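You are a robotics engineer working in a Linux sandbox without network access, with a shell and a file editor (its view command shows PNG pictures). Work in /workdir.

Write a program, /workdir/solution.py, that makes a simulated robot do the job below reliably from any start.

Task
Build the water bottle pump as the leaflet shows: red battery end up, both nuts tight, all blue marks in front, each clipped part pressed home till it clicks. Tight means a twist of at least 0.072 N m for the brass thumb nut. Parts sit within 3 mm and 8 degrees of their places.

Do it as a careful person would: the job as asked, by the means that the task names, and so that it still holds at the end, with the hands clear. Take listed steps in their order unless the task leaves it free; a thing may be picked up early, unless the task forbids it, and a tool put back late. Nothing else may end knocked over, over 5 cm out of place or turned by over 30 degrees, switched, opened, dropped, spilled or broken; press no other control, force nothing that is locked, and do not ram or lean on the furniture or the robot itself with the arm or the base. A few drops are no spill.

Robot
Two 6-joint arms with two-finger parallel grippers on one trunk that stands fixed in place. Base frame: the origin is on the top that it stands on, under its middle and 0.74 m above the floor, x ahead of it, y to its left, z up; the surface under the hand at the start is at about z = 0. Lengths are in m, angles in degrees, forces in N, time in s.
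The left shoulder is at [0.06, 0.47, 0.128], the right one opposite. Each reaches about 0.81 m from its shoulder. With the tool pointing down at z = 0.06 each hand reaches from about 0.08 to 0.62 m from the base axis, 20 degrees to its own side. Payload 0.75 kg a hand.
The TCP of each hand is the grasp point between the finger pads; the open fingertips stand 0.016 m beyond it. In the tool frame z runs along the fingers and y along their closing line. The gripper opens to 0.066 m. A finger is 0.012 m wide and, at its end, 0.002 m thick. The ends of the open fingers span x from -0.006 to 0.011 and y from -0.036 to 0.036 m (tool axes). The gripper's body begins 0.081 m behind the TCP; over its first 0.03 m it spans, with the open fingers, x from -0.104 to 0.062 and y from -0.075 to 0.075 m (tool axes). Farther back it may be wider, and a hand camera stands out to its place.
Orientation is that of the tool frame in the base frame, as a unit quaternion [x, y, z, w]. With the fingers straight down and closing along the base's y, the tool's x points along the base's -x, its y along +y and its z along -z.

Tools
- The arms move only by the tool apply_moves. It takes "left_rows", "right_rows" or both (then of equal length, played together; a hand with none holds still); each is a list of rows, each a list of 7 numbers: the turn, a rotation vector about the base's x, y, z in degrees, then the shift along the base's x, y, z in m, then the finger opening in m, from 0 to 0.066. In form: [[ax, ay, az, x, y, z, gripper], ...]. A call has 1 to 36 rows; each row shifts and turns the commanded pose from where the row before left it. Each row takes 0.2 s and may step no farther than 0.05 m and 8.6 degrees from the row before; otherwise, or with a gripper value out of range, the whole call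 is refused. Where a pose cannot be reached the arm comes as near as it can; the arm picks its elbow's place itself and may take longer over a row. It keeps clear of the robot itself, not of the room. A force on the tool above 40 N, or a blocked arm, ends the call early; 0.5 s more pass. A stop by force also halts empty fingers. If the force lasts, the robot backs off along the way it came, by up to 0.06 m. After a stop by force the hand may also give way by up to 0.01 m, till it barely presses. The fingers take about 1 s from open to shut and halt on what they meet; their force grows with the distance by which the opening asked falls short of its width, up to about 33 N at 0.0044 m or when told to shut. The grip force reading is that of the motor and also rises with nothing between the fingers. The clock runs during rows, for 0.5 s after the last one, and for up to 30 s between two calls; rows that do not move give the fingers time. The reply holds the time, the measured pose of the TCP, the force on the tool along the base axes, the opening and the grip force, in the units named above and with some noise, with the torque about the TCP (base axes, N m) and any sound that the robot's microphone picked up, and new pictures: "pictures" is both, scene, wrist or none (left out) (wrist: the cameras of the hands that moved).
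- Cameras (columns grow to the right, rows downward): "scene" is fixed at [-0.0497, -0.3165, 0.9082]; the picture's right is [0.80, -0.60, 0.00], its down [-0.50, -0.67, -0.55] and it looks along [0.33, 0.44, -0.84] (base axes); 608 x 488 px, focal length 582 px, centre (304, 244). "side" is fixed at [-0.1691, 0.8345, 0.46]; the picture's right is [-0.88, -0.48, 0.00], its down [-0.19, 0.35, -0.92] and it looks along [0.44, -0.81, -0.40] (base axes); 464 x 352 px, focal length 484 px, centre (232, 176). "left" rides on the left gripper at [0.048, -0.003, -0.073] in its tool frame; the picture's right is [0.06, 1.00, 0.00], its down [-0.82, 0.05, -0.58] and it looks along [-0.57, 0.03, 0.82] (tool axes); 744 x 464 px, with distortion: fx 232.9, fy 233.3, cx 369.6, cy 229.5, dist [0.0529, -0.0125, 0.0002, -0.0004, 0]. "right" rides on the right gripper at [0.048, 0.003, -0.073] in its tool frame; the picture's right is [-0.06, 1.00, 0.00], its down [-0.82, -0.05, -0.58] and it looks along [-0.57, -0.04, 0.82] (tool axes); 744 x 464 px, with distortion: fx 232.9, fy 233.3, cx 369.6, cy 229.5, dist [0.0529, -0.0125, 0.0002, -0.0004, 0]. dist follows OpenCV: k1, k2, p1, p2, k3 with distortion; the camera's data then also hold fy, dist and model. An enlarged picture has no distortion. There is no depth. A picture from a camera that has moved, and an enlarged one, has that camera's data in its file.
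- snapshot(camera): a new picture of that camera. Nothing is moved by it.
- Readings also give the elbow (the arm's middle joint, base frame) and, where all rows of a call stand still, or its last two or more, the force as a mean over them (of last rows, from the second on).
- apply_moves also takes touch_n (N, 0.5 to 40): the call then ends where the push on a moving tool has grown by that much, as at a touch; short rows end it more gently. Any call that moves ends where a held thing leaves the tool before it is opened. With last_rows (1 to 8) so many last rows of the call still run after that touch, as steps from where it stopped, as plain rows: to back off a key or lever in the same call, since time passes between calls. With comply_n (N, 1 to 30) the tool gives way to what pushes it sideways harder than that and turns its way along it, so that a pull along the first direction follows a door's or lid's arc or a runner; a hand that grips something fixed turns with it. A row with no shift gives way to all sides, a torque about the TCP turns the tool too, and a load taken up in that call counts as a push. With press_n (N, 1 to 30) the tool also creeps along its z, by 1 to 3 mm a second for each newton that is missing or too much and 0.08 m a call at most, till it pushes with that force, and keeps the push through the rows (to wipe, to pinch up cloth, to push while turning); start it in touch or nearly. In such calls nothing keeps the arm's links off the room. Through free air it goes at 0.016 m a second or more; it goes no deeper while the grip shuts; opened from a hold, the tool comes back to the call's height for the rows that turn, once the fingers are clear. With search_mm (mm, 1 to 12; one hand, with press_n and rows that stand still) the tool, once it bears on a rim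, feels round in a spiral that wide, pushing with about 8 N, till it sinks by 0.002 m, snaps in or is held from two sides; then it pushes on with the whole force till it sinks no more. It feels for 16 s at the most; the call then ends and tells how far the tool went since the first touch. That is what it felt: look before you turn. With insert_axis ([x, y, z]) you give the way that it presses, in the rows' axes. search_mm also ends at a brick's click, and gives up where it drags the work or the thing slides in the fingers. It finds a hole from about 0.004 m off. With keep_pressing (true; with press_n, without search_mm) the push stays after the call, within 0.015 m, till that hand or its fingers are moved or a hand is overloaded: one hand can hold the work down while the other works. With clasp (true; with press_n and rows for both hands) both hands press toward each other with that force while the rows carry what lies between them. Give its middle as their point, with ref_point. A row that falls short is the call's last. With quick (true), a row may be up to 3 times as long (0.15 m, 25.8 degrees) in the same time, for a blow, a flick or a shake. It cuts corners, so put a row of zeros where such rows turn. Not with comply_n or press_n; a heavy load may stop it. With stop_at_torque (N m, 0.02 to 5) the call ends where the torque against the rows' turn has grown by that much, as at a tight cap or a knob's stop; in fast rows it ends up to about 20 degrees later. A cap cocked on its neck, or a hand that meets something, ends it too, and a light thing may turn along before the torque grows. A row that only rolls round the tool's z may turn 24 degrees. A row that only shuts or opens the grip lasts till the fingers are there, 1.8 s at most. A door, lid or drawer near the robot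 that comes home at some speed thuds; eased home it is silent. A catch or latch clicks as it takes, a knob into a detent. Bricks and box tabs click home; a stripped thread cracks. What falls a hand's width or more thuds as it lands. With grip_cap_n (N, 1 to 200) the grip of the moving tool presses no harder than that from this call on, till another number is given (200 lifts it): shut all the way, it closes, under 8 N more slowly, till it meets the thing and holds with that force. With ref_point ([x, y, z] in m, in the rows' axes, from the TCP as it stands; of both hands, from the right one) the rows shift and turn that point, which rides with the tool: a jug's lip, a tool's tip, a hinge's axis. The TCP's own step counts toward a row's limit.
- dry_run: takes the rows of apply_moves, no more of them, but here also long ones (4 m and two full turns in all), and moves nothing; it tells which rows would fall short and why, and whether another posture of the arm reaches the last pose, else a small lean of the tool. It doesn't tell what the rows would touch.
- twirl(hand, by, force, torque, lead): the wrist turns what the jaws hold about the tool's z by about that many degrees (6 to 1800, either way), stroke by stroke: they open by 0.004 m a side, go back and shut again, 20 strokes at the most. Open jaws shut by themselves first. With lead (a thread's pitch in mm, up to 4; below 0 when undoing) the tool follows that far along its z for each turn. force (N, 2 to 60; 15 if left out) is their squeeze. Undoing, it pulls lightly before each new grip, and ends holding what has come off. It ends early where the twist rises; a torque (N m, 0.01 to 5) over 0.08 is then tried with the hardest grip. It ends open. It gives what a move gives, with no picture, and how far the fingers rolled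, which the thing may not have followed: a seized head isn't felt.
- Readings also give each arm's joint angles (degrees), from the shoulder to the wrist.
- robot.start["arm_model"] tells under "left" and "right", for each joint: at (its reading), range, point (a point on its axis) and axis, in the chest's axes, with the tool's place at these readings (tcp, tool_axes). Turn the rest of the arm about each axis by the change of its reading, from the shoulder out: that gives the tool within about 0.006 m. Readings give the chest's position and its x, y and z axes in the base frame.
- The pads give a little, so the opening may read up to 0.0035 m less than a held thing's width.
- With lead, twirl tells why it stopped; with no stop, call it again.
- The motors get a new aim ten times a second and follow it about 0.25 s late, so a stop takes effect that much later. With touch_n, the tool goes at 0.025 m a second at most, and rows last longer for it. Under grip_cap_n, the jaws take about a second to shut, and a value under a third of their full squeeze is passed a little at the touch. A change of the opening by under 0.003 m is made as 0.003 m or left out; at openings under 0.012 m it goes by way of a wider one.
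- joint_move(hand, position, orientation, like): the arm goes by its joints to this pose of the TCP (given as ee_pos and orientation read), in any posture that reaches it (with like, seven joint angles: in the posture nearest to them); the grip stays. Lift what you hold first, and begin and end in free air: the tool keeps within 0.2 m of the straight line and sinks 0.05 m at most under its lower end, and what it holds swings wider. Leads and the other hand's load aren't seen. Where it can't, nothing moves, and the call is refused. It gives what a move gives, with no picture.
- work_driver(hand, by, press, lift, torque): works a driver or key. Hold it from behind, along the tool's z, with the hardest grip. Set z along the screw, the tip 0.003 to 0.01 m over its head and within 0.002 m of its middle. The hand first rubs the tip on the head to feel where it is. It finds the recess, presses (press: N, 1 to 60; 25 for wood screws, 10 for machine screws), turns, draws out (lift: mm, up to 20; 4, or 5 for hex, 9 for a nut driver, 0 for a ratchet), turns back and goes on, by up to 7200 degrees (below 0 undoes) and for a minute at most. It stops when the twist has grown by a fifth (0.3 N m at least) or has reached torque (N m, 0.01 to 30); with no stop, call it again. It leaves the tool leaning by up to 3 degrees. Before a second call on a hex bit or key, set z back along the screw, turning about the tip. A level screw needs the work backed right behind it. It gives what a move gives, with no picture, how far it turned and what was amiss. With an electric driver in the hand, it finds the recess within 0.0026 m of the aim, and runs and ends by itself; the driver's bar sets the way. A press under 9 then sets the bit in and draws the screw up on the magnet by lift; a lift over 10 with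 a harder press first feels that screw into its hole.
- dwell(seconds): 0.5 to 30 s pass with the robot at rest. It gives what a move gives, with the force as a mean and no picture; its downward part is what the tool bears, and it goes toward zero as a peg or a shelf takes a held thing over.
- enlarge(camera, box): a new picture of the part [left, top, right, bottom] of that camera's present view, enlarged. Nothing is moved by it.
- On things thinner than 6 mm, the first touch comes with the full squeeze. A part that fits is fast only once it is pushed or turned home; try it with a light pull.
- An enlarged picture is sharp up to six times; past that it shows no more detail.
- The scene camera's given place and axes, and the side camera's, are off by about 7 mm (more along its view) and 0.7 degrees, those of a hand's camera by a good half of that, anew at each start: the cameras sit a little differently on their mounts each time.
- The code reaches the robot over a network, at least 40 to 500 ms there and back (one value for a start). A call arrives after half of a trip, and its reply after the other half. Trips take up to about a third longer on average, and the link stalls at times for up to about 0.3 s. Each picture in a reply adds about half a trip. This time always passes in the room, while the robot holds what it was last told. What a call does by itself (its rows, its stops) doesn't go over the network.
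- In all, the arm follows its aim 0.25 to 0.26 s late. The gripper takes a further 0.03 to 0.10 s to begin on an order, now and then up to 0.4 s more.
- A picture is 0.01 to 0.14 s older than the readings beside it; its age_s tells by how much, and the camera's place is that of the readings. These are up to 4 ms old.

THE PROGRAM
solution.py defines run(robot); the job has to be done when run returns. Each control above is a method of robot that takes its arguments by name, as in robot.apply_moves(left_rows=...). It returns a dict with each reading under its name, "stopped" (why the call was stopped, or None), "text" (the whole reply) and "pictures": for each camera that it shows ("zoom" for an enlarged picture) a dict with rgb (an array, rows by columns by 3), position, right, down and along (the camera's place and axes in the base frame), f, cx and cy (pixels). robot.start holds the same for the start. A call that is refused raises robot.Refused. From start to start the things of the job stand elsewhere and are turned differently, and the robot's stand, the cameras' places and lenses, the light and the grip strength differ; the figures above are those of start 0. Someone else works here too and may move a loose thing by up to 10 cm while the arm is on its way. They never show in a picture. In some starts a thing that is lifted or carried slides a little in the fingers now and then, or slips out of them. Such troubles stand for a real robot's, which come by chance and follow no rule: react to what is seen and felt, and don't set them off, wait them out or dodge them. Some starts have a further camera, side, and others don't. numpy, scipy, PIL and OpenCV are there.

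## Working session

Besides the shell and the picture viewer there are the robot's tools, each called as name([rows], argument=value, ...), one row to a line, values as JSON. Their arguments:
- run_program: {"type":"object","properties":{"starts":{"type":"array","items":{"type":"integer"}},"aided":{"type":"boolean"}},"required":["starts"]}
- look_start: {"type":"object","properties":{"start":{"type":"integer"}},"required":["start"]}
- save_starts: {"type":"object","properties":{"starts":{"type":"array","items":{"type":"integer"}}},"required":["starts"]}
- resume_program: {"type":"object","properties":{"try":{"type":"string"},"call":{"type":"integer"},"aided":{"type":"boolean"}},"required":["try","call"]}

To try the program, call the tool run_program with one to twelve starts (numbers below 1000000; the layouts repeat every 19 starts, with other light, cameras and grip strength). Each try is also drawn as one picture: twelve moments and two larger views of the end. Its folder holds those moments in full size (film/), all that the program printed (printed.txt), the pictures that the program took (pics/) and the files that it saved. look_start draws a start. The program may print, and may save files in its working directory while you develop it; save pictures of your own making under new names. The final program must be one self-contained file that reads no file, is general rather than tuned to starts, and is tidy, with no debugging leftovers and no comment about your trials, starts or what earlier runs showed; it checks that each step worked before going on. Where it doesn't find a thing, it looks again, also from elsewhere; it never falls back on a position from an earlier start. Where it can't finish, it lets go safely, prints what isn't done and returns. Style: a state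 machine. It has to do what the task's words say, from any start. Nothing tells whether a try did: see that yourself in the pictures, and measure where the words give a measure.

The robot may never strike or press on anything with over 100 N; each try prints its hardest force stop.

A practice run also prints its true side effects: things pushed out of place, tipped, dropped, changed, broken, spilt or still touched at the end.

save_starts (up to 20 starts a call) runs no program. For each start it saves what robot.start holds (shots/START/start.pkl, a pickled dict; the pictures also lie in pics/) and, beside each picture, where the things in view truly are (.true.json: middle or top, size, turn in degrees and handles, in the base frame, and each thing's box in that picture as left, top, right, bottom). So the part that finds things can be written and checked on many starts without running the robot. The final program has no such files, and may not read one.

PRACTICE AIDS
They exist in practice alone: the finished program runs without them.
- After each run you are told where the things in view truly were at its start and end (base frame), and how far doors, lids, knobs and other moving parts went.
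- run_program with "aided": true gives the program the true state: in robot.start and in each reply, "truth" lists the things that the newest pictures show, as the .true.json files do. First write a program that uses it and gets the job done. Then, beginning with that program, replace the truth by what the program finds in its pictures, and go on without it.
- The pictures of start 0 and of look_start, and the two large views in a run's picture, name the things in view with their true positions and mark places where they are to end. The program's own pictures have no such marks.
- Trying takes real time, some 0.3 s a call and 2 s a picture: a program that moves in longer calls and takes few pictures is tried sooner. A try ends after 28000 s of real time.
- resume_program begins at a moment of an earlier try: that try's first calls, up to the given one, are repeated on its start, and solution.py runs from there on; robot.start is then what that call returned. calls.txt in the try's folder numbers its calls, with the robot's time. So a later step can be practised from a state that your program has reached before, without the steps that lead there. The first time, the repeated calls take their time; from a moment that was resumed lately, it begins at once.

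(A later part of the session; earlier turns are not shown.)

```bash
cd /workdir && cat src/e_arm* && cat src/a_geom*
```

```text
# ---------------------------------------------------------------------------
# Arms: calibration of joints and camera, and moves that allow for sag and friction
# ---------------------------------------------------------------------------

WIDE_OPEN = 0.066
ROW_UNITS = np.repeat([DEG, 1], 3)
FINGER = lofted((15.7, -2.8, 7.8, 0, 2), (0, -10.5, 11.5, 0.3, 8), (-20, -20, 18.5, 2.4, 16.5), (-48, -31, 28, 5, 26.5),
                (-78, -22, 19, 6, 26.5))
PALM = [lofted((-72, -37, 25, -80, 80), (-105, -37, 25, -80, 80)),
        lofted((-63, 38, 66, -15, 15), (-100, 20, 66, -15, 15), (-135, 0, 25, -15, 15)),
        lofted((-88, -112, -30, -28, 28), (-145, -122, -30, -28, 28)),
        lofted((-100, -42, 42, -42, 42), (-250, -42, 42, -42, 42))]


def fingers(opening):
    return [(FINGER + EY * opening / 2) * [1, side, 1] for side in (1, -1)]


@lru_cache(maxsize=None)
def hand_hulls(opening_mm):
    return Hulls(*fingers(opening_mm * MM), *PALM)


class Trouble(Exception):
    """A step did not work out."""


def carry_twist(lever):
    """The matrix that restates a twist about a point `lever` farther on."""
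    matrix = np.eye(6)
    matrix[3:, :3] = np.cross(np.eye(3), lever).T
    return matrix


def paced(length, speed):
    """Marks along a way, one for each row, that close up toward its end."""
    left, step = [0.0], min(3 * MM, 0.2 * speed)
    while left[-1] + 1.7 * step < length or left[-1] + 0.2 * speed < length:
        left.append(left[-1] + step)
        step = min(2.5 * step, 0.2 * speed)
    return length - np.array(left[::-1])


class Calibration:
    """The errors of an arm's joint zeros, of its stand and of its camera's mount."""

    DOUBT = np.r_[np.array([1, 0.6, 0.6, 3, 3, 3, 0.4, 0.4, 1.5]) * DEG, np.array([15, 15, 5]) * MM,
                  np.full(3, 0.5 * DEG), np.full(3, 5 * MM)]
    FLOOR = spread_of(0.06, 0.15)

    def __init__(self, chain, mount):
        self.chain, self.drawn_mount, self.sightings = chain, mount, []
        self.spread = np.diag(self.DOUBT ** 2)
        self.adopt(np.zeros(18))

    def adopt(self, errors):
        shoulder = shift(*self.chain.shoulder)
        self.errors, self.zeros = errors, errors[:6]
        self.stand = nudged(shoulder, errors[6:12]) @ inv(shoulder)
        self.mount = nudged(self.drawn_mount, errors[12:])

    def tool(self, q):
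        return self.stand @ self.chain.forward(q + self.zeros)

    def influence(self, q, point):
        """How the errors move a frame at `point` that rides with the camera."""
        T = self.tool(q)
        return np.hstack([carry_twist(point - T[:3, 3]) @ self.chain.jacobian(q + self.zeros),
                          carry_twist(point - self.chain.shoulder),
                          carry_twist(point - apply(T, self.mount[:3, 3])) @ np.kron(np.eye(2), T[:3, :3])])

    def doubt(self, q, point):
        J = self.influence(q, point)
        return J @ self.spread @ J.T + self.FLOOR

    def add(self, q, seen, known, spread):
        """Learn from a thing whose pose is `known` and that the camera has `seen` in its own frame."""
        self.sightings.append((q, seen, known, inv(spread + self.FLOOR)))
        for trust in (1e6, 1e6, 100, 20, 20):
            H = np.diag(self.DOUBT ** -2)
            g = -H @ self.errors
            for q, seen, known, weight in self.sightings:
                miss = twist_between(self.tool(q) @ self.mount @ seen, known)
                weight = weight / (1 + miss @ weight @ miss / trust)
                J = self.influence(q, known[:3, 3])
                H, g = H + J.T @ weight @ J, g + J.T @ weight @ miss
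            self.adopt(self.errors + np.linalg.solve(H, g))
        self.spread = inv(H)


class Arm:
    SAG = np.array([0, 2.4, 2.3, 5, 2, 0]) * DEG
    FRICTION = np.array([0.31, 0.1, 0.1, 0.2, 0.17, 0.25]) * DEG
    LOAD_FRICTION = np.array([0, 1.3, 1.4, 0, 0, 0]) * DEG
    STIFFNESS = np.array([150, 320, 300, 25, 75, 20])

    def __init__(self, robot, name):
        start = robot.start
        self.robot, self.name = robot, name
        self.chain = Chain(start["arm_model"][name], np.array(start["chest position"]))
        self.lens, self.grey, self.heard = start["pictures"][name], 0.0, ""
        self.note(start)
        self.calibration = Calibration(self.chain, inv(self.chain.forward(self.q)) @ camera_pose(self.lens))
        self.aim, self.goal, self.astray, self.opening, self.rows = self.q, self.q, True, WIDE_OPEN, []
        self.remainder, self.trim, self.lessons, self.snags = np.zeros(6), np.zeros(6), 0, []
        self.part, self.hold, self.grasp, self.offers = None, None, None, 0

    def note(self, reply):
        R = Rotation.from_quat(reply[self.name + "_orientation"]).as_matrix()
        self.q = self.chain.inverse(pose(R, reply[self.name + "_ee_pos"]))
        self.width, self.force, self.torque = (np.array(reply[f"{self.name}_{key}"])[()]
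                                               for key in ("grip_width", "contact_force", "ft_torque"))
        self.reply = reply
        self.heard += reply.get("heard", "")

    @property
    def T(self):
        return self.calibration.tool(self.q)

    @property
    def camera(self):
        return self.T @ self.calibration.mount

    @property
    def hand(self):
        return Body(hand_hulls(round(self.width / MM)), self.T)

    @property
    def clicked(self):
        return "snap" in self.heard or "click" in self.heard

    @property
    def load(self):
        return Body(self.part.shape, self.T @ self.hold)

    def forearm(self, q):
        """Points along the forearm's axis."""
        points = apply(self.calibration.stand, self.chain.links(q + self.calibration.zeros)[1])
        return np.linspace(points[2], points[3], 8)

    def joints(self, T):
        """The readings at which the tool has the pose (or poses) T, and the room that the joints have there."""
        q = self.chain.inverse(inv(self.calibration.stand) @ T)
        read = q - self.calibration.zeros
        return read, np.minimum(self.chain.room(read), q[..., 2] - self.chain.crook - 6 * DEG)

    def snag_costs(self, tools):
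        """What speaks against tool poses like those at which the arm has had trouble."""
        aparts = [(((tools - snag) / [0.5, 0.5, 0.5, 0.06]) ** 2).sum(-2) for snag in self.snags]
        return sum(0.6 * np.exp(-apart.sum(-1)) + 0.2 * np.exp(-apart[..., 3]) for apart in aparts)

    def play(self, q):
        """The middle and the half width of the band in which the joints may rest beside their aims."""
        T, points, axes = self.chain.links(q)
        levers = (np.cross(EZ, apply(T, -0.1 * EZ) - points) * axes).sum(1)
        return self.SAG * levers + self.trim, self.FRICTION + self.LOAD_FRICTION * np.abs(levers)

    def aim_for(self, q, ways=0):
        sag, friction = self.play(q)
        return q - sag + ways * friction

    def rows_to(self, start, aim):
        step = twist_between(self.chain.forward(start), self.chain.forward(aim))
        only_rolls = (start == aim)[:5].all()
        if norm(step[:3]) > (23 if only_rolls else 8.5) * DEG or norm(step[3:]) > 0.049:
            return self.rows_to(start, (start + aim) / 2) + self.rows_to((start + aim) / 2, aim)
        # The robot rounds each row; what that takes off is carried over to the next.
        steps = self.remainder + step / ROW_UNITS
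        row = np.r_[steps[:3].round(2), steps[3:].round(4)]
        self.remainder = steps - row
        return [[*row.tolist(), float(self.opening)]]

    def queue(self, aims):
        """Add a row for each of some joint aims to those that are to be played."""
        for aim in aims:
            self.rows += self.rows_to(self.aim, aim)
            self.aim = aim

    def send(self, aims, **options):
        self.queue(aims)
        rows, self.rows = self.rows, []
        for first in range(0, len(rows), 36):
            self.note(self.robot.apply_moves(**{self.name + "_rows": rows[first:first + 36]}, **options))
            if self.reply["stopped"] or "out of reach" in self.reply["text"]:
                self.aim, self.astray = self.aim_for(self.q), True
                raise Trouble(self.reply["stopped"] or f"the {self.name} arm has fallen short")

    def take_aim(self):
        """Make the commanded pose known by commanding the present one; only in free air."""
        aim = self.aim_for(self.q)
        T = self.chain.forward(aim)
        self.note(self.robot.joint_move(hand=self.name, position=T[:3, 3].tolist(), like=self.chain.to_reading(aim),
                                        orientation=Rotation.from_matrix(T[:3, :3]).as_quat().tolist()))
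        self.aim, self.astray = aim, False

    def follow(self, path, speed=0.22):
        """Go through joint readings, slowing down toward the last."""
        self.trim, self.lessons, self.goal = np.zeros(6), 0, path[-1]
        if self.astray:
            self.take_aim()
        path = np.array([self.q, *path])
        legs = np.diff(path, axis=0)
        twists = np.array([self.chain.jacobian(q + leg / 2) @ leg for q, leg in zip(path, legs)])
        marks = np.r_[0, np.cumsum(np.maximum(norm(twists[:, 3:]), 0.32 * norm(twists[:, :3])) + 1e-9)]
        aims = []
        for mark in paced(marks[-1], speed):
            i = min(np.searchsorted(marks, mark), len(legs)) - 1
            q = path[i] + legs[i] * (mark - marks[i]) / (marks[i + 1] - marks[i])
            aims.append(self.aim_for(q, np.sign(legs[i])))
        self.send(aims + aims[-1:])

    def slide(self, move, speed=0.08, first=np.zeros(6), point=FINGERTIP, free=True):
        """Move a point of the tool by the twist `first` at once and then by `move` in a straight line."""
        T, q, aims = nudged(self.chain.forward(self.aim), first * [1, 1, 1, 0, 0, 0]), self.q, []
        aim, start = self.chain.inverse(T), apply(self.T, point) + first[3:]
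        for mark in [*paced(norm(move), speed), norm(move)]:
            (sag, friction), tool = self.play(q), self.calibration.tool(q)
            J = (carry_twist(tool[:3, :3] @ point) @ self.chain.jacobian(q + self.calibration.zeros))[3:]
            steer = inv(self.chain.jacobian(aim))[:, 3:]
            wanted, across = start + mark * unit(move) - apply(tool, point), unit(J[:, 0])
            lead = np.zeros(3)
            if abs(wanted @ across) < 0.25 * MM:
                wanted -= across * (wanted @ across)
                lead = across * (q - sag - aim)[0] / (steer[0] @ across)
            for _ in range(200):
                rest = aim + steer @ lead + sag
                miss = wanted - J @ (np.clip(q, rest - friction, rest + friction) - q)
                if norm(miss) < 0.15 * MM:
                    break
                lead += 0.5 * miss
                if norm(lead) > 0.1:
                    raise Trouble(f"the {self.name} arm is at the end of its reach")
            T = shift(*lead) @ T
            aim = self.chain.inverse(T)
            q = np.clip(q, aim + sag - friction, aim + sag + friction)
            aims.append(aim)
        self.send(aims)
        if free:
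            self.lessons += 1
            self.trim += (self.q - q) / min(self.lessons + 0.3, 3)

    def approach(self, goal, way, stops, point=FINGERTIP):
        """Bring the tool toward a pose along a line, correcting one of its points at each distance (mm) in `stops`."""
        for left in np.array(stops) * MM:
            miss = apply(goal, point) - left * way - apply(self.T, point)
            askew = twist_between(self.T, goal)[:3]
            askew *= self.lessons == 1 and norm(askew) > 0.7 * DEG
            self.slide(way * (miss @ way), first=np.r_[askew, miss - way * (miss @ way)], point=point)
            trace("  approach", left / MM, (apply(self.T, point) - apply(goal, point) + left * way) / MM, twist_between(goal, self.T)[:3] / DEG, self.force)
            miss = apply(goal, point) - left * way - apply(self.T, point)
            if self.lessons > 1 and norm(miss - way * min(miss @ way, 0)) > 7 * MM:
                raise Trouble(f"the {self.name} hand has met something")

    def bear_down(self, T, force):
        """Push the fingertips down with a force, at the height that they have, over their place in the pose T."""
        T = shift(z=(apply(self.T, FINGERTIP) - apply(T, FINGERTIP))[2]) @ T
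        q = self.joints(T)[0]
        J = carry_twist(T[:3, :3] @ FINGERTIP) @ self.chain.jacobian(q + self.calibration.zeros)
        give = -force * J[5] / self.STIFFNESS
        self.send(list(np.linspace(self.aim, self.aim_for(q, np.tanh(give / self.play(q)[1])) + give, 4)[1:]))

    def nudge(self, move):
        """Begin the next move by drawing the fingertips a little aside; it takes a roll to shake them there."""
        J = (carry_twist(self.T[:3, :3] @ FINGERTIP) @ self.chain.jacobian(self.q + self.calibration.zeros))[3:]
        give = (J / self.STIFFNESS * [0, 1, 1, 1, 1, 0]).T
        self.queue([self.aim + give @ np.linalg.solve(J @ give, move)])

    def relax(self):
        """Begin the next move by no longer pushing on anything."""
        self.queue([self.aim_for(self.q)])

    def roll_to(self, roll, rows=1, **options):
        self.send([np.r_[self.aim[:5], step] for step in np.linspace(self.aim[5], roll, rows + 1)[1:]], **options)

    def grip(self, opening, wait=True):
        self.opening = opening
        (self.send if wait else self.queue)([self.aim])

    def wait(self, seconds):
        self.note(self.robot.dwell(seconds=seconds))

    def view(self, points):
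        """An enlarged picture of the hand's camera that just holds the points, with the fingers masked."""
        lens, local = self.lens, apply(inv(self.camera), points)
        rays = local[:, :2] / np.maximum(local[:, 2:], 0.01)
        square = np.minimum((rays ** 2).sum(1, keepdims=True), 4)
        bulge = 1 + lens["dist"][0] * square + lens["dist"][1] * square ** 2
        pixels = rays * bulge * lens["f"] + [lens["cx"], lens["cy"]]
        full = np.array(lens["rgb"].shape[1::-1])
        size = np.clip(np.ptp(pixels, axis=0), full[1] / 6, full)
        corner = np.clip((pixels.min(0) + pixels.max(0) - size) / 2, 0, full - size)
        for _ in range(4):
            before = self.T[:3, 3]
            picture = self.robot.enlarge(camera=self.name,
                                         box=np.r_[corner, corner + size].tolist())["pictures"]["zoom"]
            self.q = self.chain.inverse(camera_pose(picture) @ inv(self.calibration.drawn_mount))
            if norm(self.T[:3, 3] - before) < 0.8 * MM:
                break
        masks = [np.vstack([ball(corner, 0.6 * MM) for corner in apply(self.T, finger)])
                 for finger in fingers(self.width)]
        return View(picture, self.camera, masks, self.grey)
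"""Builds the water bottle pump in the leaflet's order.

The arms first calibrate themselves on the pump's base and find the parts with their hand cameras.  Then the state
machine `Job` takes each part through the same states:

    locating -> taking -> carrying -> releasing -> checking -> (screwing | clipping | squaring) -> going_on

A part that lies badly is pushed, put down or passed to the other hand on the way.  A step that does not work out
raises `Trouble`, which leads to `recovering` and, after too many setbacks, to `giving_up`.
"""

import itertools
from dataclasses import dataclass, replace
from functools import lru_cache

import cv2
import numpy as np
from scipy.spatial import ConvexHull
from scipy.spatial.transform import Rotation

MM = 0.001
DEG = np.pi / 180
EX, EY, EZ = np.eye(3)


# ---------------------------------------------------------------------------
# Geometry: poses are 4 x 4 matrices, twists are [turn, shift]
# ---------------------------------------------------------------------------

def norm(v):
    return np.sqrt((np.asarray(v) ** 2).sum(-1))


def unit(v):
    return v / np.maximum(norm(v), 1e-12)[..., None]


def rot(vector):
    return cv2.Rodrigues(np.asarray(vector, float))[0]


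def rotvec(matrix):
    return Rotation.from_matrix(matrix[..., :3, :3]).as_rotvec()


def pose(R=None, p=(0, 0, 0)):
    T = np.eye(4)
    if R is not None:
        T[:3, :3] = R
    T[:3, 3] = p
    return T


def shift(x=0.0, y=0.0, z=0.0):
    return pose(None, (x, y, z))


def turn(axis, degrees):
    return pose(rot(np.asarray(axis) * degrees * DEG))


def inv(T):
    return np.linalg.inv(T)


def apply(T, points):
    return np.asarray(points) @ T[:3, :3].T + T[:3, 3]


def nudged(T, twist):
    """T turned about its own origin and shifted, both along the outer axes."""
    return pose(rot(twist[:3]) @ T[:3, :3], T[:3, 3] + twist[3:])


def twist_between(A, B):
    return np.r_[rotvec(B[:3, :3] @ A[:3, :3].T), B[:3, 3] - A[:3, 3]]


def swing(a, b):
    """The shortest rotation that takes direction a to direction b."""
    axis = np.cross(a, b)
    if norm(axis) < 1e-9:
        return np.eye(3) if a @ b > 0 else rot(np.pi * unit(np.cross(a, EX + 0.3 * EY)))
    return rot(unit(axis) * np.arctan2(norm(axis), a @ b))


def angle(a, b):
    return np.arctan2(norm(np.cross(a, b)), np.dot(a, b))


def ball(middle, radius):
    """Points on a sphere."""
    return middle + radius * unit(np.array([way for way in itertools.product((-1.0, 0.0, 1.0), repeat=3) if any(way)]))


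def level_grid(xs, ys, step):
    return np.array([(x, y, 0) for y in np.arange(*ys, step) for x in np.arange(*xs, step)])


class Chain:
    """Kinematics of one arm: waist, shoulder, elbow and a three-axis wrist."""

    JOINTS = [0, 1, 3, 4, 5, 6]

    def __init__(self, model, chest):
        at = np.array(model["at"])[self.JOINTS] * DEG
        points = np.array(model["point"])[self.JOINTS] + chest
        axes = np.array(model["axis"])[self.JOINTS]
        self.shoulder, elbow, wrist = points[1], points[2], points[4]
        tcp = np.array(model["tcp"]) + chest
        self.upper, self.fore, self.hand = norm(elbow - self.shoulder), norm(wrist - elbow), norm(tcp - wrist)
        self.signs = np.sign([axes[0, 2], 1, 1, axes[3] @ (wrist - elbow), 1, axes[5] @ (tcp - wrist)])
        self.limits = np.sort(np.array(model["range"])[self.JOINTS] * DEG * self.signs[:, None], axis=1)
        rise = elbow - self.shoulder
        self.crook = np.arctan2(rise @ np.cross(axes[1], EZ), rise[2]) - at[1]

    def to_reading(self, q):
        return np.insert(q * self.signs / DEG, 2, 0.0).tolist()

    def links(self, q):
        """The tool's pose, and a point on and the direction of each joint's axis."""
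        R1 = rot(EZ * q[0])
        R3 = R1 @ rot(EY * (q[1] + q[2]))
        R4 = R3 @ rot(EZ * q[3])
        R6 = R4 @ rot(EY * q[4]) @ rot(EZ * q[5])
        elbow = self.shoulder + self.upper * (R1 @ rot(EY * (q[1] + self.crook)))[:, 2]
        wrist = elbow + self.fore * R3[:, 2]
        points = np.array([self.shoulder, self.shoulder, elbow, wrist, wrist, wrist])
        axes = np.array([EZ, R1[:, 1], R1[:, 1], R3[:, 2], R4[:, 1], R6[:, 2]])
        return pose(R6, wrist + self.hand * R6[:, 2]), points, axes

    def forward(self, q):
        return self.links(q)[0]

    def jacobian(self, q):
        T, points, axes = self.links(q)
        return np.vstack([axes.T, np.cross(axes, T[:3, 3] - points).T])

    def inverse(self, T):
        """Joint angles for one tool pose or many; out of reach, the arm is stretched."""
        R = T[..., :3, :3]
        w = T[..., :3, 3] - self.hand * R[..., 2] - self.shoulder
        reach = norm(w)
        q0 = np.arctan2(w[..., 1], w[..., 0])
        cosine = (reach ** 2 - self.upper ** 2 - self.fore ** 2) / (2 * self.upper * self.fore)
        bend = np.arccos(np.clip(cosine, -1, 1))
        lean = (np.arccos(w[..., 2] / reach)
                - np.arctan2(self.fore * np.sin(bend), self.upper + self.fore * np.cos(bend)))
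        forearm = Rotation.from_euler("ZY", np.stack([q0, lean + bend], -1).reshape(-1, 2)).as_matrix()
        W = np.swapaxes(forearm.reshape(R.shape), -1, -2) @ R
        return np.stack([q0, lean - self.crook, bend + self.crook, np.arctan2(W[..., 1, 2], W[..., 0, 2]),
                         np.arccos(np.clip(W[..., 2, 2], -1, 1)), np.arctan2(W[..., 2, 1], -W[..., 2, 0])], -1)

    def room(self, q):
        """How far (rad) the joints are from their limits and from a stretched elbow or wrist."""
        room = np.minimum(q - self.limits[:, 0], self.limits[:, 1] - q).min(-1)
        return np.minimum(room, np.minimum(q[..., 2] - self.crook, q[..., 4]) - 10 * DEG)
```

```bash
cd /workdir && cat src/f_cell*
```

```text
# ---------------------------------------------------------------------------
# The work cell: what is in the way, and how the hands get about and look
# ---------------------------------------------------------------------------

FLOORS = [lofted((-9, -900, 900, -900, 900), (-300, -900, 900, -900, 900)),
          lofted((0, -155, 115, -310, 310), (-99, -155, 115, -310, 310))]
# The leaflet and the bins beside the board, with room to spare.
CLUTTER = [lofted((-9, 168, 400, -340, 160), (270, 316, 400, -340, 160)),
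           lofted((-9, 122, 400, 187, 600), (80, 122, 400, 187, 600)),
           lofted((-9, -170, 400, 362, 600), (48, -170, 400, 362, 600))]
UNSEEN = lofted((-9, -400, 400, -600, 600), (150, -400, 400, -600, 600))
TRUNK = [lofted((0, -60, 60, -60, 60), (900, -160, 60, -160, 160)),
         *(lofted((0, -100, 135, y - 85, y + 85), (100, -100, 120, y - 70, y + 70)) for y in (-470, 470))]
FOREARM_RADIUS = 0.05
GAZE = unit(np.array([0, -0.5, 1]))


def attitudes(*tilts):
    """Tool poses that lean from straight down by each tilt, every way and with every roll."""
    return np.array([turn(EZ, way) @ turn(EX, tilt) @ turn(EZ, roll - way) @ pose(DOWN)
                     for tilt in tilts for way in range(0, 360 if tilt else 1, 30) for roll in range(0, 360, 20)])


STEEP, SHALLOW = attitudes(0, 15, 30, 45), attitudes(40, 55, 70)


class Obstacles:
    CELL = 0.016

    def __init__(self, points, zones):
        cells, self.cell_of = np.unique(np.round(points / self.CELL), axis=0, return_inverse=True)
        self.points, self.cells, self.zones = points, cells * self.CELL, zones

    def gap_to(self, thing, points, T, enough):
        """How far a thing at the pose T, with its own points, is from the obstacles; `enough` at the most."""
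        R, p = T[:3, :3], T[:3, 3]
        gap = min(enough, self.zones.distance(apply(T, points)).min())
        if gap > -3 * MM:
            near = thing.distance((self.cells - p) @ R) < gap + 0.87 * self.CELL
            if near.any():
                gap = min(gap, thing.distance((self.points[near[self.cell_of.ravel()]] - p) @ R).min())
        return gap

    def hand_gap(self, T, opening, enough=0.02):
        hand = hand_hulls(round(opening / MM))
        return self.gap_to(hand, hand.points, T, enough)

    def body_gap(self, body, enough=0.02):
        return self.gap_to(body.shape, body.shape.hull[::3], body.T, enough)

    def forearm_gap(self, arm, q):
        forearm = arm.forearm(q)
        return min(self.zones.distance(forearm).min(), norm(self.cells - forearm[:, None]).min()) - FOREARM_RADIUS

    def arm_gap(self, arm, q, enough=0.02):
        """The same for an arm at the readings q, with what it holds."""
        T = arm.calibration.tool(q)
        gap = self.hand_gap(T, max(arm.opening, arm.width), min(self.forearm_gap(arm, q), enough))
        return self.body_gap(Body(arm.part.shape, T @ arm.hold), gap) if arm.part else gap


class Cell:
    """The arms, the board with the pump's base (its pose is `frame`) and the parts.

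    `doubted` are the places at which a close look did not show the present part."""

    def __init__(self, robot):
        self.robot = robot
        self.arms = [Arm(robot, "left"), Arm(robot, "right")]
        self.parts = [Part(KINDS[name].shape, None, name, shift(0, y * MM, z * MM)) for name, y, z in STEPS]
        self.fixtures, self.frame, self.zones, self.doubted = [], None, None, []

    def lay_out(self, frame):
        self.frame = frame
        self.fixtures = [Body(shape, frame) for shape in (BOARD, BASE, *HOLDERS)]
        self.fence([*CLUTTER, UNSEEN])

    def fence(self, zones, slack=0.0):
        """Keep the hands off table, board and trunk and, but for a slack, out of some zones of the board's frame."""
        zones = [zone + slack * np.sign(zone.mean(0) - zone) * [1, 1, 0] for zone in zones]
        self.zones = Hulls(*(apply(self.frame, zone) for zone in (*FLOORS, *zones)), *TRUNK)

    @property
    def base(self):
        return self.fixtures[1]

    def other(self, arm):
        return self.arms[arm is self.arms[0]]

    def bodies(self, without=()):
        """The fixtures and those parts whose places are known and that no hand holds."""
        held = [arm.part for arm in self.arms]
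        return self.fixtures + [part for part in self.parts if part.T is not None and part not in (*held, *without)]

    def obstacles(self, without=(), arm=None):
        """What the hands have to keep off; for a given arm that includes the other one."""
        points = [apply(body.T, body.shape.hull) for body in self.bodies(without)[1:]]
        if arm:
            other = self.other(arm)
            points.append(apply(other.T, other.hand.shape.points))
            points += [ball(point, FOREARM_RADIUS) for point in other.forearm(other.q)]
            if other.part and other.part not in without:
                points.append(apply(other.T @ other.hold, other.part.shape.hull))
        return Obstacles(np.vstack(points), self.zones)

    def route(self, arm, q, obstacles, flare):
        """Joint readings that lead clear of everything to q, by as low a way as there is, or None.

        The room that is kept grows away from both ends, by `flare` for each radian."""
        def leg_is_clear(a, b):
            length = np.abs(b - a) @ [0.6, 0.6, 0.45, 0.25, 0.25, 0.12]
            for t in sorted(spaced(length, 0.02), key=lambda t: abs(t - 0.5)):
                here = a + t * (b - a)
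                needed = min(0.018, *(gap - 1.5 * MM + flare * np.abs(here - end).max() for end, gap in ends))
                if obstacles.arm_gap(arm, here, needed) < needed:
                    return False
            return True

        def raised(end):
            T, above = arm.calibration.tool(end), [(0.0, end)]
            inward = unit((arm.chain.shoulder - T[:3, 3]) * [1, 1, 0])
            for height, pull in itertools.product((0.03, 0.06, 0.1, 0.15, 0.22), (0, 0.6, -0.4)):
                over, room = arm.joints(shift(*(height * (EZ + pull * inward))) @ T)
                if room > 2 * DEG:
                    above.append((height * (1 + abs(pull)), over))
            waist_out = np.eye(6)[0] * np.sign(arm.chain.shoulder[1]) * 12 * DEG
            above += [(cost + 0.12, over + waist_out) for cost, over in above[:5:4]]
            return above

        ends = [(end, obstacles.arm_gap(arm, end, 0.3 * flare + 3 * MM)) for end in (arm.q, q)]
        pairs = sorted(itertools.product(raised(arm.q), raised(q)), key=lambda pair: pair[0][0] + pair[1][0])
        checked, ends_only, by_home = {}, [], [self.home(arm)]
        for between, ((_, a), (_, b)) in itertools.product((ends_only, by_home), pairs):
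            for leg in ((arm.q, a), (b, q), *itertools.pairwise([a, *between, b])):
                key = tuple(map(id, leg))
                if key not in checked:
                    checked[key] = leg_is_clear(*leg)
                if not checked[key]:
                    break
            else:
                return [a, *between, b, q]
        return None

    def travel(self, arm, goals, must=True):
        """Take the arm to the first of some joint readings that it can get to; tell whether it got to one."""
        obstacles = self.obstacles(arm=arm)
        for flare, q in itertools.product((0.03, 0.012), itertools.islice(goals, 6)):
            if path := self.route(arm, q, obstacles, flare):
                arm.follow(path)
                return True
        if must:
            raise Trouble(f"the {arm.name} arm has no clear way")
        return False

    def home(self, arm):
        return arm.joints(pose(DOWN, (0.29, arm.chain.shoulder[1], 0.25)))[0]

    def park(self, arm):
        if not arm.part and np.abs(arm.q - self.home(arm)).max() > 8 * DEG:
            self.travel(arm, [self.home(arm)])

    def viewpoints(self, arm, target, distance, leans):
        """Tool poses and joint readings at which the hand's camera sees the target past the fingers."""
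        poses = leans.copy()
        poses[:, :3, 3] = target - leans[:, :3, :3] @ apply(arm.calibration.mount, distance * GAZE)
        q, room = arm.joints(poses)
        return poses[room > 4 * DEG], q[room > 4 * DEG]

    def calibrate(self, arm, count=12):
        """Learn the arm's errors from views of the base, each chosen to tell as much as possible."""
        calibration, known = arm.calibration, self.frame @ shift(z=0.045)
        target, tried, misses = apply(self.frame, 0.06 * EZ), [], 0
        floor, greys = apply(self.frame, level_grid((-0.14, 0.1), (-0.16, 0.16), 0.01)), []
        obstacles = self.obstacles(arm=arm)
        for attempt in range(2 * count):
            unsure = len(calibration.sightings) < 3
            choices = np.vstack([self.viewpoints(arm, target, distance, STEEP[(attempt + k) % 5::5])[1]
                                 for k, distance in enumerate((0.32, 0.36) if unsure else (0.23, 0.28, 0.35))])
            merits = [np.linalg.slogdet(calibration.doubt(q, known[:3, 3]))[1] - 0.8 * np.abs(q - arm.q).max()
                      - sum(5 * (np.abs(q - old).max() < 0.5) for old in tried) for q in choices]
            self.travel(arm, (q for q in choices[np.argsort(merits)[::-1]] if obstacles.arm_gap(arm, q) > 0.015))
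            tried.append(arm.q)
            doubt = calibration.doubt(arm.q, known[:3, 3]) + spread_of(0.7 + 0.5 * misses, 2 + 6 * misses)
            reach, seen = 1.8 * np.sqrt(np.trace(doubt[3:, 3:])), known
            for reach in [reach, 0.012] if reach > 0.015 else [reach]:
                frame = seen @ inv(known) @ self.frame
                view = arm.view(ball(apply(frame, 0.06 * EZ), 0.068 + reach))
                fit = fit_bodies([view], [Body(body.shape, frame) for body in self.fixtures], seen, doubt, reach,
                                 tries=8 if reach > 0.01 else 2, guesses=40 if reach > 0.01 else 4)
                seen, doubt = fit.T, spread_of(2, 8)
            trace("calibrate", arm.name, reach / MM, fit.score, twist_between(known, fit.T) / UNITS)
            misses = min(misses + 1, 4) if fit.score < 0.5 else 0
            if not misses:
                calibration.add(arm.q, inv(view.T) @ fit.T, known, fit.spread)
                greys.extend(view.colours(floor[view.shows(floor)]))
                if len(calibration.sightings) >= count and norm(fit.T[:3, 3] - known[:3, 3]) < 2 * MM:
                    arm.grey = np.median(greys, axis=0)
                    return
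        raise Trouble(f"the {arm.name} arm could not be calibrated")
```

```bash
cd /workdir && cat src/g_find*
```

```text
# ---------------------------------------------------------------------------
# Finding loose parts
# ---------------------------------------------------------------------------

# The cues in the order of search, each with the size of its spots.
CUES = {"green": 0.04, "red": 0.015, "sky": 0.03, "brass": 0.014, "cream": 0.024, "dark": 0.056, None: 0.024}
WORK_AREA = Hulls(lofted((-9, -330, 185, -480, 375), (25, -330, 185, -480, 375)))
CLUTTER_POINTS = [Hulls(zone).points for zone in CLUTTER]
STANDS = [points[points[:, 2] < 0.12] for points in (Hulls(zone).points for zone in TRUNK)]


def floor_height(frame, point):
    """The height of the board or, beside it, of the table."""
    return frame[2, 3] - BOARD_TOP * (BOARD.distance(apply(inv(frame), [point]) * [1, 1, 0])[0] > 1 * MM)


def floor_scale(view, frame):
    """Pixels per metre on the board in the middle of a view."""
    return view.f * view.ray(complex(*view.clear.shape[::-1]) / 2)[2] / (frame[2, 3] - view.eye[2])


def silhouette(view, bodies, margin):
    """A mask of the bodies, wider by so many pixels."""
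    mask = np.zeros_like(view.clear)
    for body in bodies:
        for solid in body.shape.solids:
            corners = apply(solid.at, solid.rims[0]) if solid.rims.size else solid.box
            cv2.fillConvexPoly(mask, view.outline(apply(body.T, corners)), 1)
    return cv2.dilate(mask, np.ones((3 + 2 * int(margin),) * 2))


def unexplained(view, cue, frame, known):
    """How much each pixel of the work area shows of a paint or, without one, of edges, apart from the known bodies."""
    free, scale = np.zeros_like(view.clear), floor_scale(view, frame)
    cv2.fillConvexPoly(free, view.outline(apply(frame, WORK_AREA.points)), 1)
    for points in [apply(frame, zone) for zone in CLUTTER_POINTS] + STANDS:
        cv2.fillConvexPoly(free, view.outline(points), 0)
    free *= cv2.erode(view.clear, np.ones((7, 7))) * (1 - silhouette(view, known[1:], 1.5 * MM * scale))
    if cue:
        return free * likeness(log_colour(cv2.blur(view.rgb, (3, 3))) - view.grey, cue).astype(np.float32)
    rims = apply(frame @ BOARD.solids[0].at, BOARD.solids[0].rims[0]).reshape(2, -1, 3)
    cv2.polylines(free, [view.outline(rim) for rim in rims], True, 0, 4 + int(1.5 * MM * scale))
    return cv2.dilate(free * (norm(view.levels[0]) > 0.6), np.ones((1 + int(1.2 * MM * scale),) * 2))


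def clues(marks, size):
    """Strengths and pixels of the spots, about so many pixels wide, where the marks are densest."""
    density, found = cv2.GaussianBlur(marks[::2, ::2], (0, 0), 0.19 * size), []
    while len(found) < 5 and density.max() > 0.2:
        row, column = np.unravel_index(density.argmax(), density.shape)
        found.append((density.max(), 2 * complex(column, row)))
        cv2.circle(density, (int(column), int(row)), int(0.6 * size), 0, -1)
    return found


def explained_share(view, marks, pixel, body):
    """How much of the patch of marks at a pixel a body accounts for."""
    scale = view.scale(body.middle)
    labels = cv2.connectedComponents(np.uint8(cv2.GaussianBlur(marks, (0, 0), 4 * MM * scale) > 0.17))[1]
    patch = marks * (labels == labels[int(pixel.imag), int(pixel.real)])
    return (patch * silhouette(view, [body], 2 * MM * scale)).sum() / (patch.sum() + 1)


def stances(kind, leaning):
    """The ways in which a kind may lie on the floor or, if `leaning`, against something."""
    if not leaning:
        return [turn(EY, tilt) for tilt in kind.tilts]
    return [turn(EY, tilt) @ turn(EZ, spin) for tilt in range(20, 180, 20)
            for spin in np.arange(0, 1 if kind.round else 350, 24 / np.sin(tilt * DEG))]


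def placings(kind, frame, view, ray, leaning):
    """Scores and poses of ways in which the kind could lie with its telling paint on the ray."""
    shape = kind.shape
    anchors = [shape.points[shape.paints == kind.cue].mean(0)] if kind.cue else [
        part.mean(0) for part in np.array_split(shape.points, int(1 + shape.radius / 0.02))]
    reach = 4 * MM + (0.45 if kind.cue in (None, "dark") else 0.25) * shape.radius
    for way_up in stances(kind, leaning):
        yaws = 1 if kind.round and abs(way_up[2, 2]) > 0.99 else int(np.clip(shape.radius / 0.0012, 12, 36))
        for yaw in np.arange(yaws) * 360 / yaws:
            edges = None
            for anchor in anchors:
                T = turn(EZ, yaw) @ way_up @ shift(*-anchor)
                height, place = -apply(T, shape.hull)[:, 2].min(), frame[:3, 3]
                for _ in range(2):
                    place = view.eye + ray * (floor_height(frame, place) + height - view.eye[2]) / ray[2]
                T = shift(*place) @ T
                if edges is None:
                    edges, origin = visible_edges(view, [Body(shape, T)], most=80, border=300), T[:3, 3]
                if edges.shape[1] > 8:
                    for score, move in best_shifts(view, edges[0] + T[:3, 3] - origin, edges[1], reach):
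                        yield score * edges.shape[1] ** 0.2, shift(*(move - ray * move[2] / ray[2])) @ T


def fit_part(views, shape, T, spread, reach, others, paint_weight=0.7, **options):
    """Fit a part about its middle; the score tells how well both its edges and its paints match."""
    middle = shift(*shape.middle)
    fit = fit_bodies(views, [Body(shape, T)], T @ middle, spread, reach, others, **options)
    fit.T = fit.T @ inv(middle)
    fit.score *= paint_match(views, Body(shape, fit.T), others) ** paint_weight
    return fit


def ranged(views, shape, T, ray):
    """T moved along a ray to where the views agree with it best."""
    steps, scores = np.arange(-0.022, 0.012, 0.001), 0
    for view in views:
        points, tangents = visible_edges(view, [Body(shape, T)], most=110, border=300)
        if len(points):
            edges = view.blurred(0.5 * MM * view.scale(T[:3, 3]))
            scores += response(edges, *view.trace(points + steps[:, None, None] * ray, tangents)).mean(1)
    return shift(*steps[np.argmax(scores - 2 * np.abs(steps))] * ray) @ T


def merit(fit):
    """A fit's worth beside fits of other shapes or poses: the more edges it explains, the better."""
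    return fit.score * (fit.count / fit.views) ** 0.25


def fit_swung(views, shape, T, lever, others):
    """Fit a part that may have swung far about a point at -lever from its middle."""
    fits = []
    for view in views:
        rough = fit_part([view], shape, T, spread_of(15, 3, lever=lever), 0.4 * shape.radius, others,
                         tries=4, guesses=150).T
        rough = ranged(views, shape, rough, unit(apply(rough, shape.middle) - view.eye))
        fits.append(fit_part(views, shape, rough, spread_of(6, 4), 0, others))
    return max(fits, key=merit)


def recognise(views, kind, frame, known, ray, leaning=False):
    """The best fit of the kind to what the first view shows along the ray; the other views have to agree."""
    shape, view = kind.shape, views[0]
    starts = sorted(placings(kind, frame, view, ray, leaning), key=lambda start: -start[0])[:16]
    starts.sort(key=lambda start: -start[0] * (0.2 + paint_match([view], Body(shape, start[1]))))
    best = Fit(None, 0.0, 0, None)
    for _, T in starts[:6]:
        middle = apply(T, shape.middle)
        seconds = [other for other in views[1:] if other.shows(ball(middle, 0.4 * shape.radius)).all()][:2]
        near = [body for body in known[1:]
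                if any(in_line(body, other.eye, middle, shape.radius) for other in (view, *seconds))]
        fit = fit_part([view], shape, T, spread_of(7, [6, 6, 4]), 0.15 * shape.radius, near, tries=2, guesses=12)
        if seconds and fit.score > 0.6 * best.score + 0.1:
            T = ranged(seconds, shape, fit.T, unit(middle - view.eye))
            fit = fit_part([view, *seconds], shape, T, spread_of(10, 6), 0, near)
        best = max(best, fit, key=merit)
    return best


def settled(views, shape, fit, others):
    """The fit again, but level, if the part as good as lies or stands level."""
    up = fit.T[2, :3]
    level = unit(up * (np.abs(up) > 0.12))
    if shape is SPOUT or angle(up, level) < 1e-3:
        return fit
    T = shift(*apply(fit.T, shape.middle)) @ pose(fit.T[:3, :3] @ swing(level, up)) @ shift(*-shape.middle)
    again = fit_part(views, shape, T, spread_of([0.02, 0.02, 2], 1), 0, others)
    return again if again.score > 0.93 * fit.score else fit


def in_line(body, eye, target, radius):
    """Whether a body may hide some of a ball round the target."""
    ray = unit(target - eye)
    along = np.clip((body.middle - eye) @ ray, 0, norm(target - eye))
    return norm(body.middle - eye - along * ray) < body.shape.radius + radius


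TILES = [(x, y, 0) for y, way in ((0.26, 1), (0, -1), (-0.26, 1)) for x in (-0.19, -0.04, 0.11)[::way]]
SLANTS = [EZ, *(rot(EZ * way * DEG) @ unit(np.array([-0.5, 0, 1])) for way in (0, 120, 240))]
# An elbow bent farther than this brings the hand close to its own upper arm.
FOLDED = 150 * DEG


class Scout(Cell):
    """A cell that can find its parts."""

    def nearest_arm(self, target):
        return min(self.arms, key=lambda arm: norm(target - arm.chain.shoulder))

    def look(self, arm, target, radius, distance, cost, leans=STEEP):
        """A view of a ball round the target; `cost` rates the camera's attitudes and its directions from the target."""
        self.park(self.other(arm))
        obstacles = self.obstacles(arm=arm)
        for farther in (0, 0.04, 0.1):
            poses, q = self.viewpoints(arm, target, distance + farther, leans)
            costs = cost(poses[:, :3, :3], unit((poses @ arm.calibration.mount)[:, :3, 3] - target))
            costs += 0.15 * np.abs(q - arm.q).max(1) + 4 * np.maximum(q[:, 2] - FOLDED, 0) + arm.snag_costs(poses)
            q = q[np.argsort(costs)[:150]]
            if self.travel(arm, (goal for goal in q if obstacles.arm_gap(arm, goal) > 0.012), must=farther == 0.1):
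                return arm.view(ball(target, radius))

    def overlook(self, target, slant=EZ):
        """A wide view of the table round the target."""
        return self.look(self.nearest_arm(target), target, 0.105, 0.38,
                         lambda R, ways: 2 * norm(ways - slant) - 0.7 * np.abs(R[:, 1, 1]))

    def is_doubted(self, place):
        return any(norm(place - old) < 0.02 for old in self.doubted)

    def identify(self, views, choosy=True):
        """Give the missing parts the poses that best explain spots in the views; if `choosy`, not at doubted places."""
        keep(views, "identify", [(p.name, p.T) for p in self.parts], self.frame)
        for cue, size in CUES.items():
            tried = []
            while len(tried) < 12 and (missing := {part.name: part for part in self.missing() if part.kind.cue == cue}):
                known = self.bodies()
                marks = {view: unexplained(view, cue, self.frame, known) for view in views}
                spots = [(strength * view.centrality(pixel), view, pixel) for view in views
                         for strength, pixel in clues(marks[view], size * floor_scale(view, self.frame))
                         if not any(view is old and abs(pixel - old_pixel) < 25 for old, old_pixel in tried)]
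                if not spots:
                    break
                _, view, pixel = max(spots, key=lambda spot: spot[0])
                tried.append((view, pixel))
                ordered, rated = sorted(views, key=lambda other: other is not view), []
                for part in missing.values():
                    fit = recognise(ordered, part.kind, self.frame, known, view.ray(pixel))
                    body = Body(part.shape, fit.T)
                    if fit.score > 0.2 and not (choosy and fit.score < 0.55 and self.is_doubted(body.middle)):
                        share = explained_share(view, marks[view], pixel, body)
                        trace("identify", part.name, fit.score, fit.views, share, fit.T[:3, 3] / MM)
                        fit.score *= 0.6 + 0.4 * share if cue or share > 0.1 else 0
                        rated.append((merit(fit) * (1 + share), fit, part))
                if rated:
                    _, fit, part = max(rated, key=lambda rating: rating[0])
                    if fit.score > 0.32:
                        trace("identified", part.name)
                        part.T, part.mark_seen = fit.T, False

    def missing(self):
        return [part for part in self.parts if part.T is None]

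    def survey(self):
        """Look over the work area, again at the shell, which few views hold whole, and again for what is missing."""
        tiles, shell = apply(self.frame, TILES), next(part for part in self.parts if part.name == "shell")
        self.identify([self.overlook(tile) for tile in tiles])
        if shell.T is not None:
            view, shell.T = self.overlook(shell.middle), None
            self.identify([view])
        for tile in tiles:
            if self.missing():
                self.identify([self.overlook(tile, SLANTS[1])])
        self.fence(CLUTTER)

    def search(self, part, focus):
        """Look for a missing part, from the focus outward and then again from other sides."""
        tiles = sorted(apply(self.frame, TILES), key=lambda tile: norm(tile - focus))
        for slant in SLANTS:
            for target in [focus * [1, 1, 0], *tiles]:
                self.identify([self.overlook(target, slant)], choosy=slant is SLANTS[0])
                if part.T is not None:
                    return
        raise Trouble(f"the {part.name} is nowhere to be seen")

    def screens(self, arm, without):
        """What may hide things from an arm's camera."""
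        return [self.other(arm).hand, *(body for body in self.bodies()[1:] if body not in without)]

    def close_ups(self, arm, body, target, radius, steep=True):
        """Two views, from well apart, of a ball round the target, with as little as may be hiding the body."""
        leans, slope = (STEEP, 0.83) if steep else (SHALLOW, 0.45)
        screens = [other for other in self.screens(arm, [body])
                   if norm(other.middle - body.middle) < other.shape.radius + 0.1]
        points = apply(body.T, body.shape.hull[::len(body.shape.hull) // 9])
        views = []

        def cost(R, ways):
            eyes, spots = np.repeat(target + 0.25 * ways, len(points), axis=0), np.tile(points, (len(ways), 1))
            hidden = np.zeros(len(spots), bool)
            for screen in screens:
                hidden |= screen.hides(spots, eyes)
            return (3 * hidden.reshape(len(ways), -1).mean(1) + 1.5 * np.abs(ways[:, 2] - slope)
                    + sum(2.2 * np.maximum(0.83 - norm(np.cross(ways, unit(view.eye - target))), 0) for view in views))

        for _ in range(2):
            views.append(self.look(arm, target, radius, 0.11 + 1.6 * radius, cost, leans))
        return views

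    def close_fit(self, views, part):
        """The best fit of a part to two close views; where none is good, the part may lean against something."""
        def afresh(leaning):
            return [recognise(pair, part.kind, self.frame, others, unit(part.middle - pair[0].eye), leaning)
                    for pair in (views, views[::-1])]

        others = self.bodies([part])
        fits = [fit_part(views, part.shape, part.T, spread_of(10, 4), 6 * MM, others[1:], guesses=12), *afresh(False)]
        if not any(fit.views == 2 and fit.score > 0.45 for fit in fits):
            fits += [fit for fit in afresh(True) if fit.views == 2 and fit.score > 0.4]
        trace("fits", np.array([f.score for f in fits]))
        return settled(views, part.shape, max(fits, key=lambda fit: merit(fit) * fit.views ** 0.25), others[1:])

    def inspect(self, part):
        """Measure a loose part's pose closely, anew if it is off the pictures' middle; seek it if it is gone."""
        for _ in range(3):
            middle, arm = part.middle, self.nearest_arm(part.middle)
            views = self.close_ups(arm, part, middle, part.shape.radius + 0.012)
            fit = self.close_fit(views, part)
            trace("inspect", part.name, fit.score, (apply(fit.T, part.shape.middle) - middle) / MM, apply(fit.T, part.shape.middle) / MM, fit.T[2, :3])
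            keep(views, "inspect", part.name, fit.T)
            # A weak fit will do where it bears out an earlier sighting.
            surprise = 0 if self.is_doubted(middle) else norm(apply(fit.T, part.shape.middle) - middle)
            if fit.score < np.interp(surprise, (0, 0.015), (0.28, 0.4)):
                part.T, self.doubted = None, [*self.doubted, middle]
                self.search(part, middle)
                raise Trouble(f"the {part.name} was not where it was expected")
            part.T = fit.T
            if fit.views == 2 and norm(part.middle - middle) < 0.015:
                break
        if part.name == "shell":
            self.find_mark(arm, part, views)

    def find_mark(self, arm, part, views):
        """The shell looks the same four ways round but for its blue mark, which may be out of sight."""
        sides, part.mark_seen = [side for side in (part.T, part.T @ turn(EZ, 180)) if side[2, 0] < 0.5], False
        for aside, side in itertools.product((0, 40, -40), sides):
            outward = -side[:3, 0]
            face = part.middle + SHELL.high[0] * outward
            view = max(views, key=lambda view: unit(view.eye - face) @ outward)
            if aside or unit(view.eye - face) @ outward < 0.3:
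                slant = unit(rot(EZ * aside * DEG) @ outward + EZ)
                view = self.look(arm, face, 0.07, 0.25, lambda R, ways: 2 * norm(ways - slant))
            for T in (side, side @ SHELL_TURNS[1]):
                blue = likeness(view.colours(apply(T, SHELL_MARK)), "blue").mean()
                trace("mark", blue, unit(view.eye - face) @ outward)
                keep([view], "mark", part.name, T)
                if blue > 0.3:
                    part.T, part.mark_seen = T, True
                    return
            if len(sides) == 1:
                return
```

```bash
cd /workdir && ls runs | tail -20; cat runs/061_start200/calls.txt | cut -c1-260 | head -30; cat runs/061_start200/log.txt | cut -c1-250 | head -60
```

```text
059_start190
059_start191
059_start192
059_start206
059_start83
059_start84
060_start193
060_start194
060_start195
060_start196
060_start197
060_start198
060_start199
060_start200
060_start201
060_start202
060_start203
060_start205
061_start200
061_start205
1 0.1 s snapshot
2 1.6 s joint_move
3 3.5 s apply_moves
4 4.4 s joint_move
5 7.2 s apply_moves
6 7.3 s enlarge
7 7.5 s enlarge
8 13.9 s apply_moves
9 14.0 s enlarge
10 14.2 s enlarge
11 17.8 s apply_moves
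12 17.9 s enlarge
13 24.8 s apply_moves
14 24.9 s snapshot
15 27.0 s joint_move
16 28.0 s apply_moves
17 28.0 s snapshot
18 30.0 s joint_move
19 31.0 s apply_moves
[0 0s cpu0] STATE getting_ready valve 
[1 0s cpu0]    > snapshot {'camera': 'scene'} None ['taken']
[2 2s cpu1]    > joint_move {'hand': 'left'} None []
[4 4s cpu1]    > joint_move {'hand': 'right'} None []
[7 7s cpu1] calibrate right 12.0 0.627 [2.1, 0.1, 0.4, -5.67, 17.82, 10.31]
[10 14s cpu2] calibrate right 12.0 0.687 [-0.2, -0.08, -0.28, 3.8, -2.75, -2.7]
[12 18s cpu2] calibrate right 8.912 0.631 [0.37, 0.06, -0.11, -3.47, -1.07, 0.81]
[13 25s cpu2]    > apply_moves {} stopped in row 28 (right hand): the arm was blocked; the commanded pose is now the measured one ["right joints allow a turn about the tool's z of: [150.0, -190.0]", 'stops so far: 1', 'stopped in row 28 (right hand):
[13 25s cpu2] TROUBLE stopped in row 28 (right hand): the arm was blocked; the commanded pose is now the measured one
[13 25s cpu2] STATE recovering valve 
[13 25s cpu2] STATE getting_ready valve 
[14 25s cpu2]    > snapshot {'camera': 'scene'} None ['taken']
[15 27s cpu3]    > joint_move {'hand': 'right'} None ['stops so far: 1']
[16 28s cpu3] TROUBLE the right arm has fallen short
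[16 28s cpu3] STATE recovering valve 
[16 28s cpu3] STATE getting_ready valve 
[17 28s cpu3]    > snapshot {'camera': 'scene'} None ['taken']
[18 30s cpu4]    > joint_move {'hand': 'right'} None ['stops so far: 1']
[19 31s cpu4] TROUBLE the right arm has fallen short
[19 31s cpu4] STATE recovering valve 
[19 31s cpu4] STATE giving_up valve 
```

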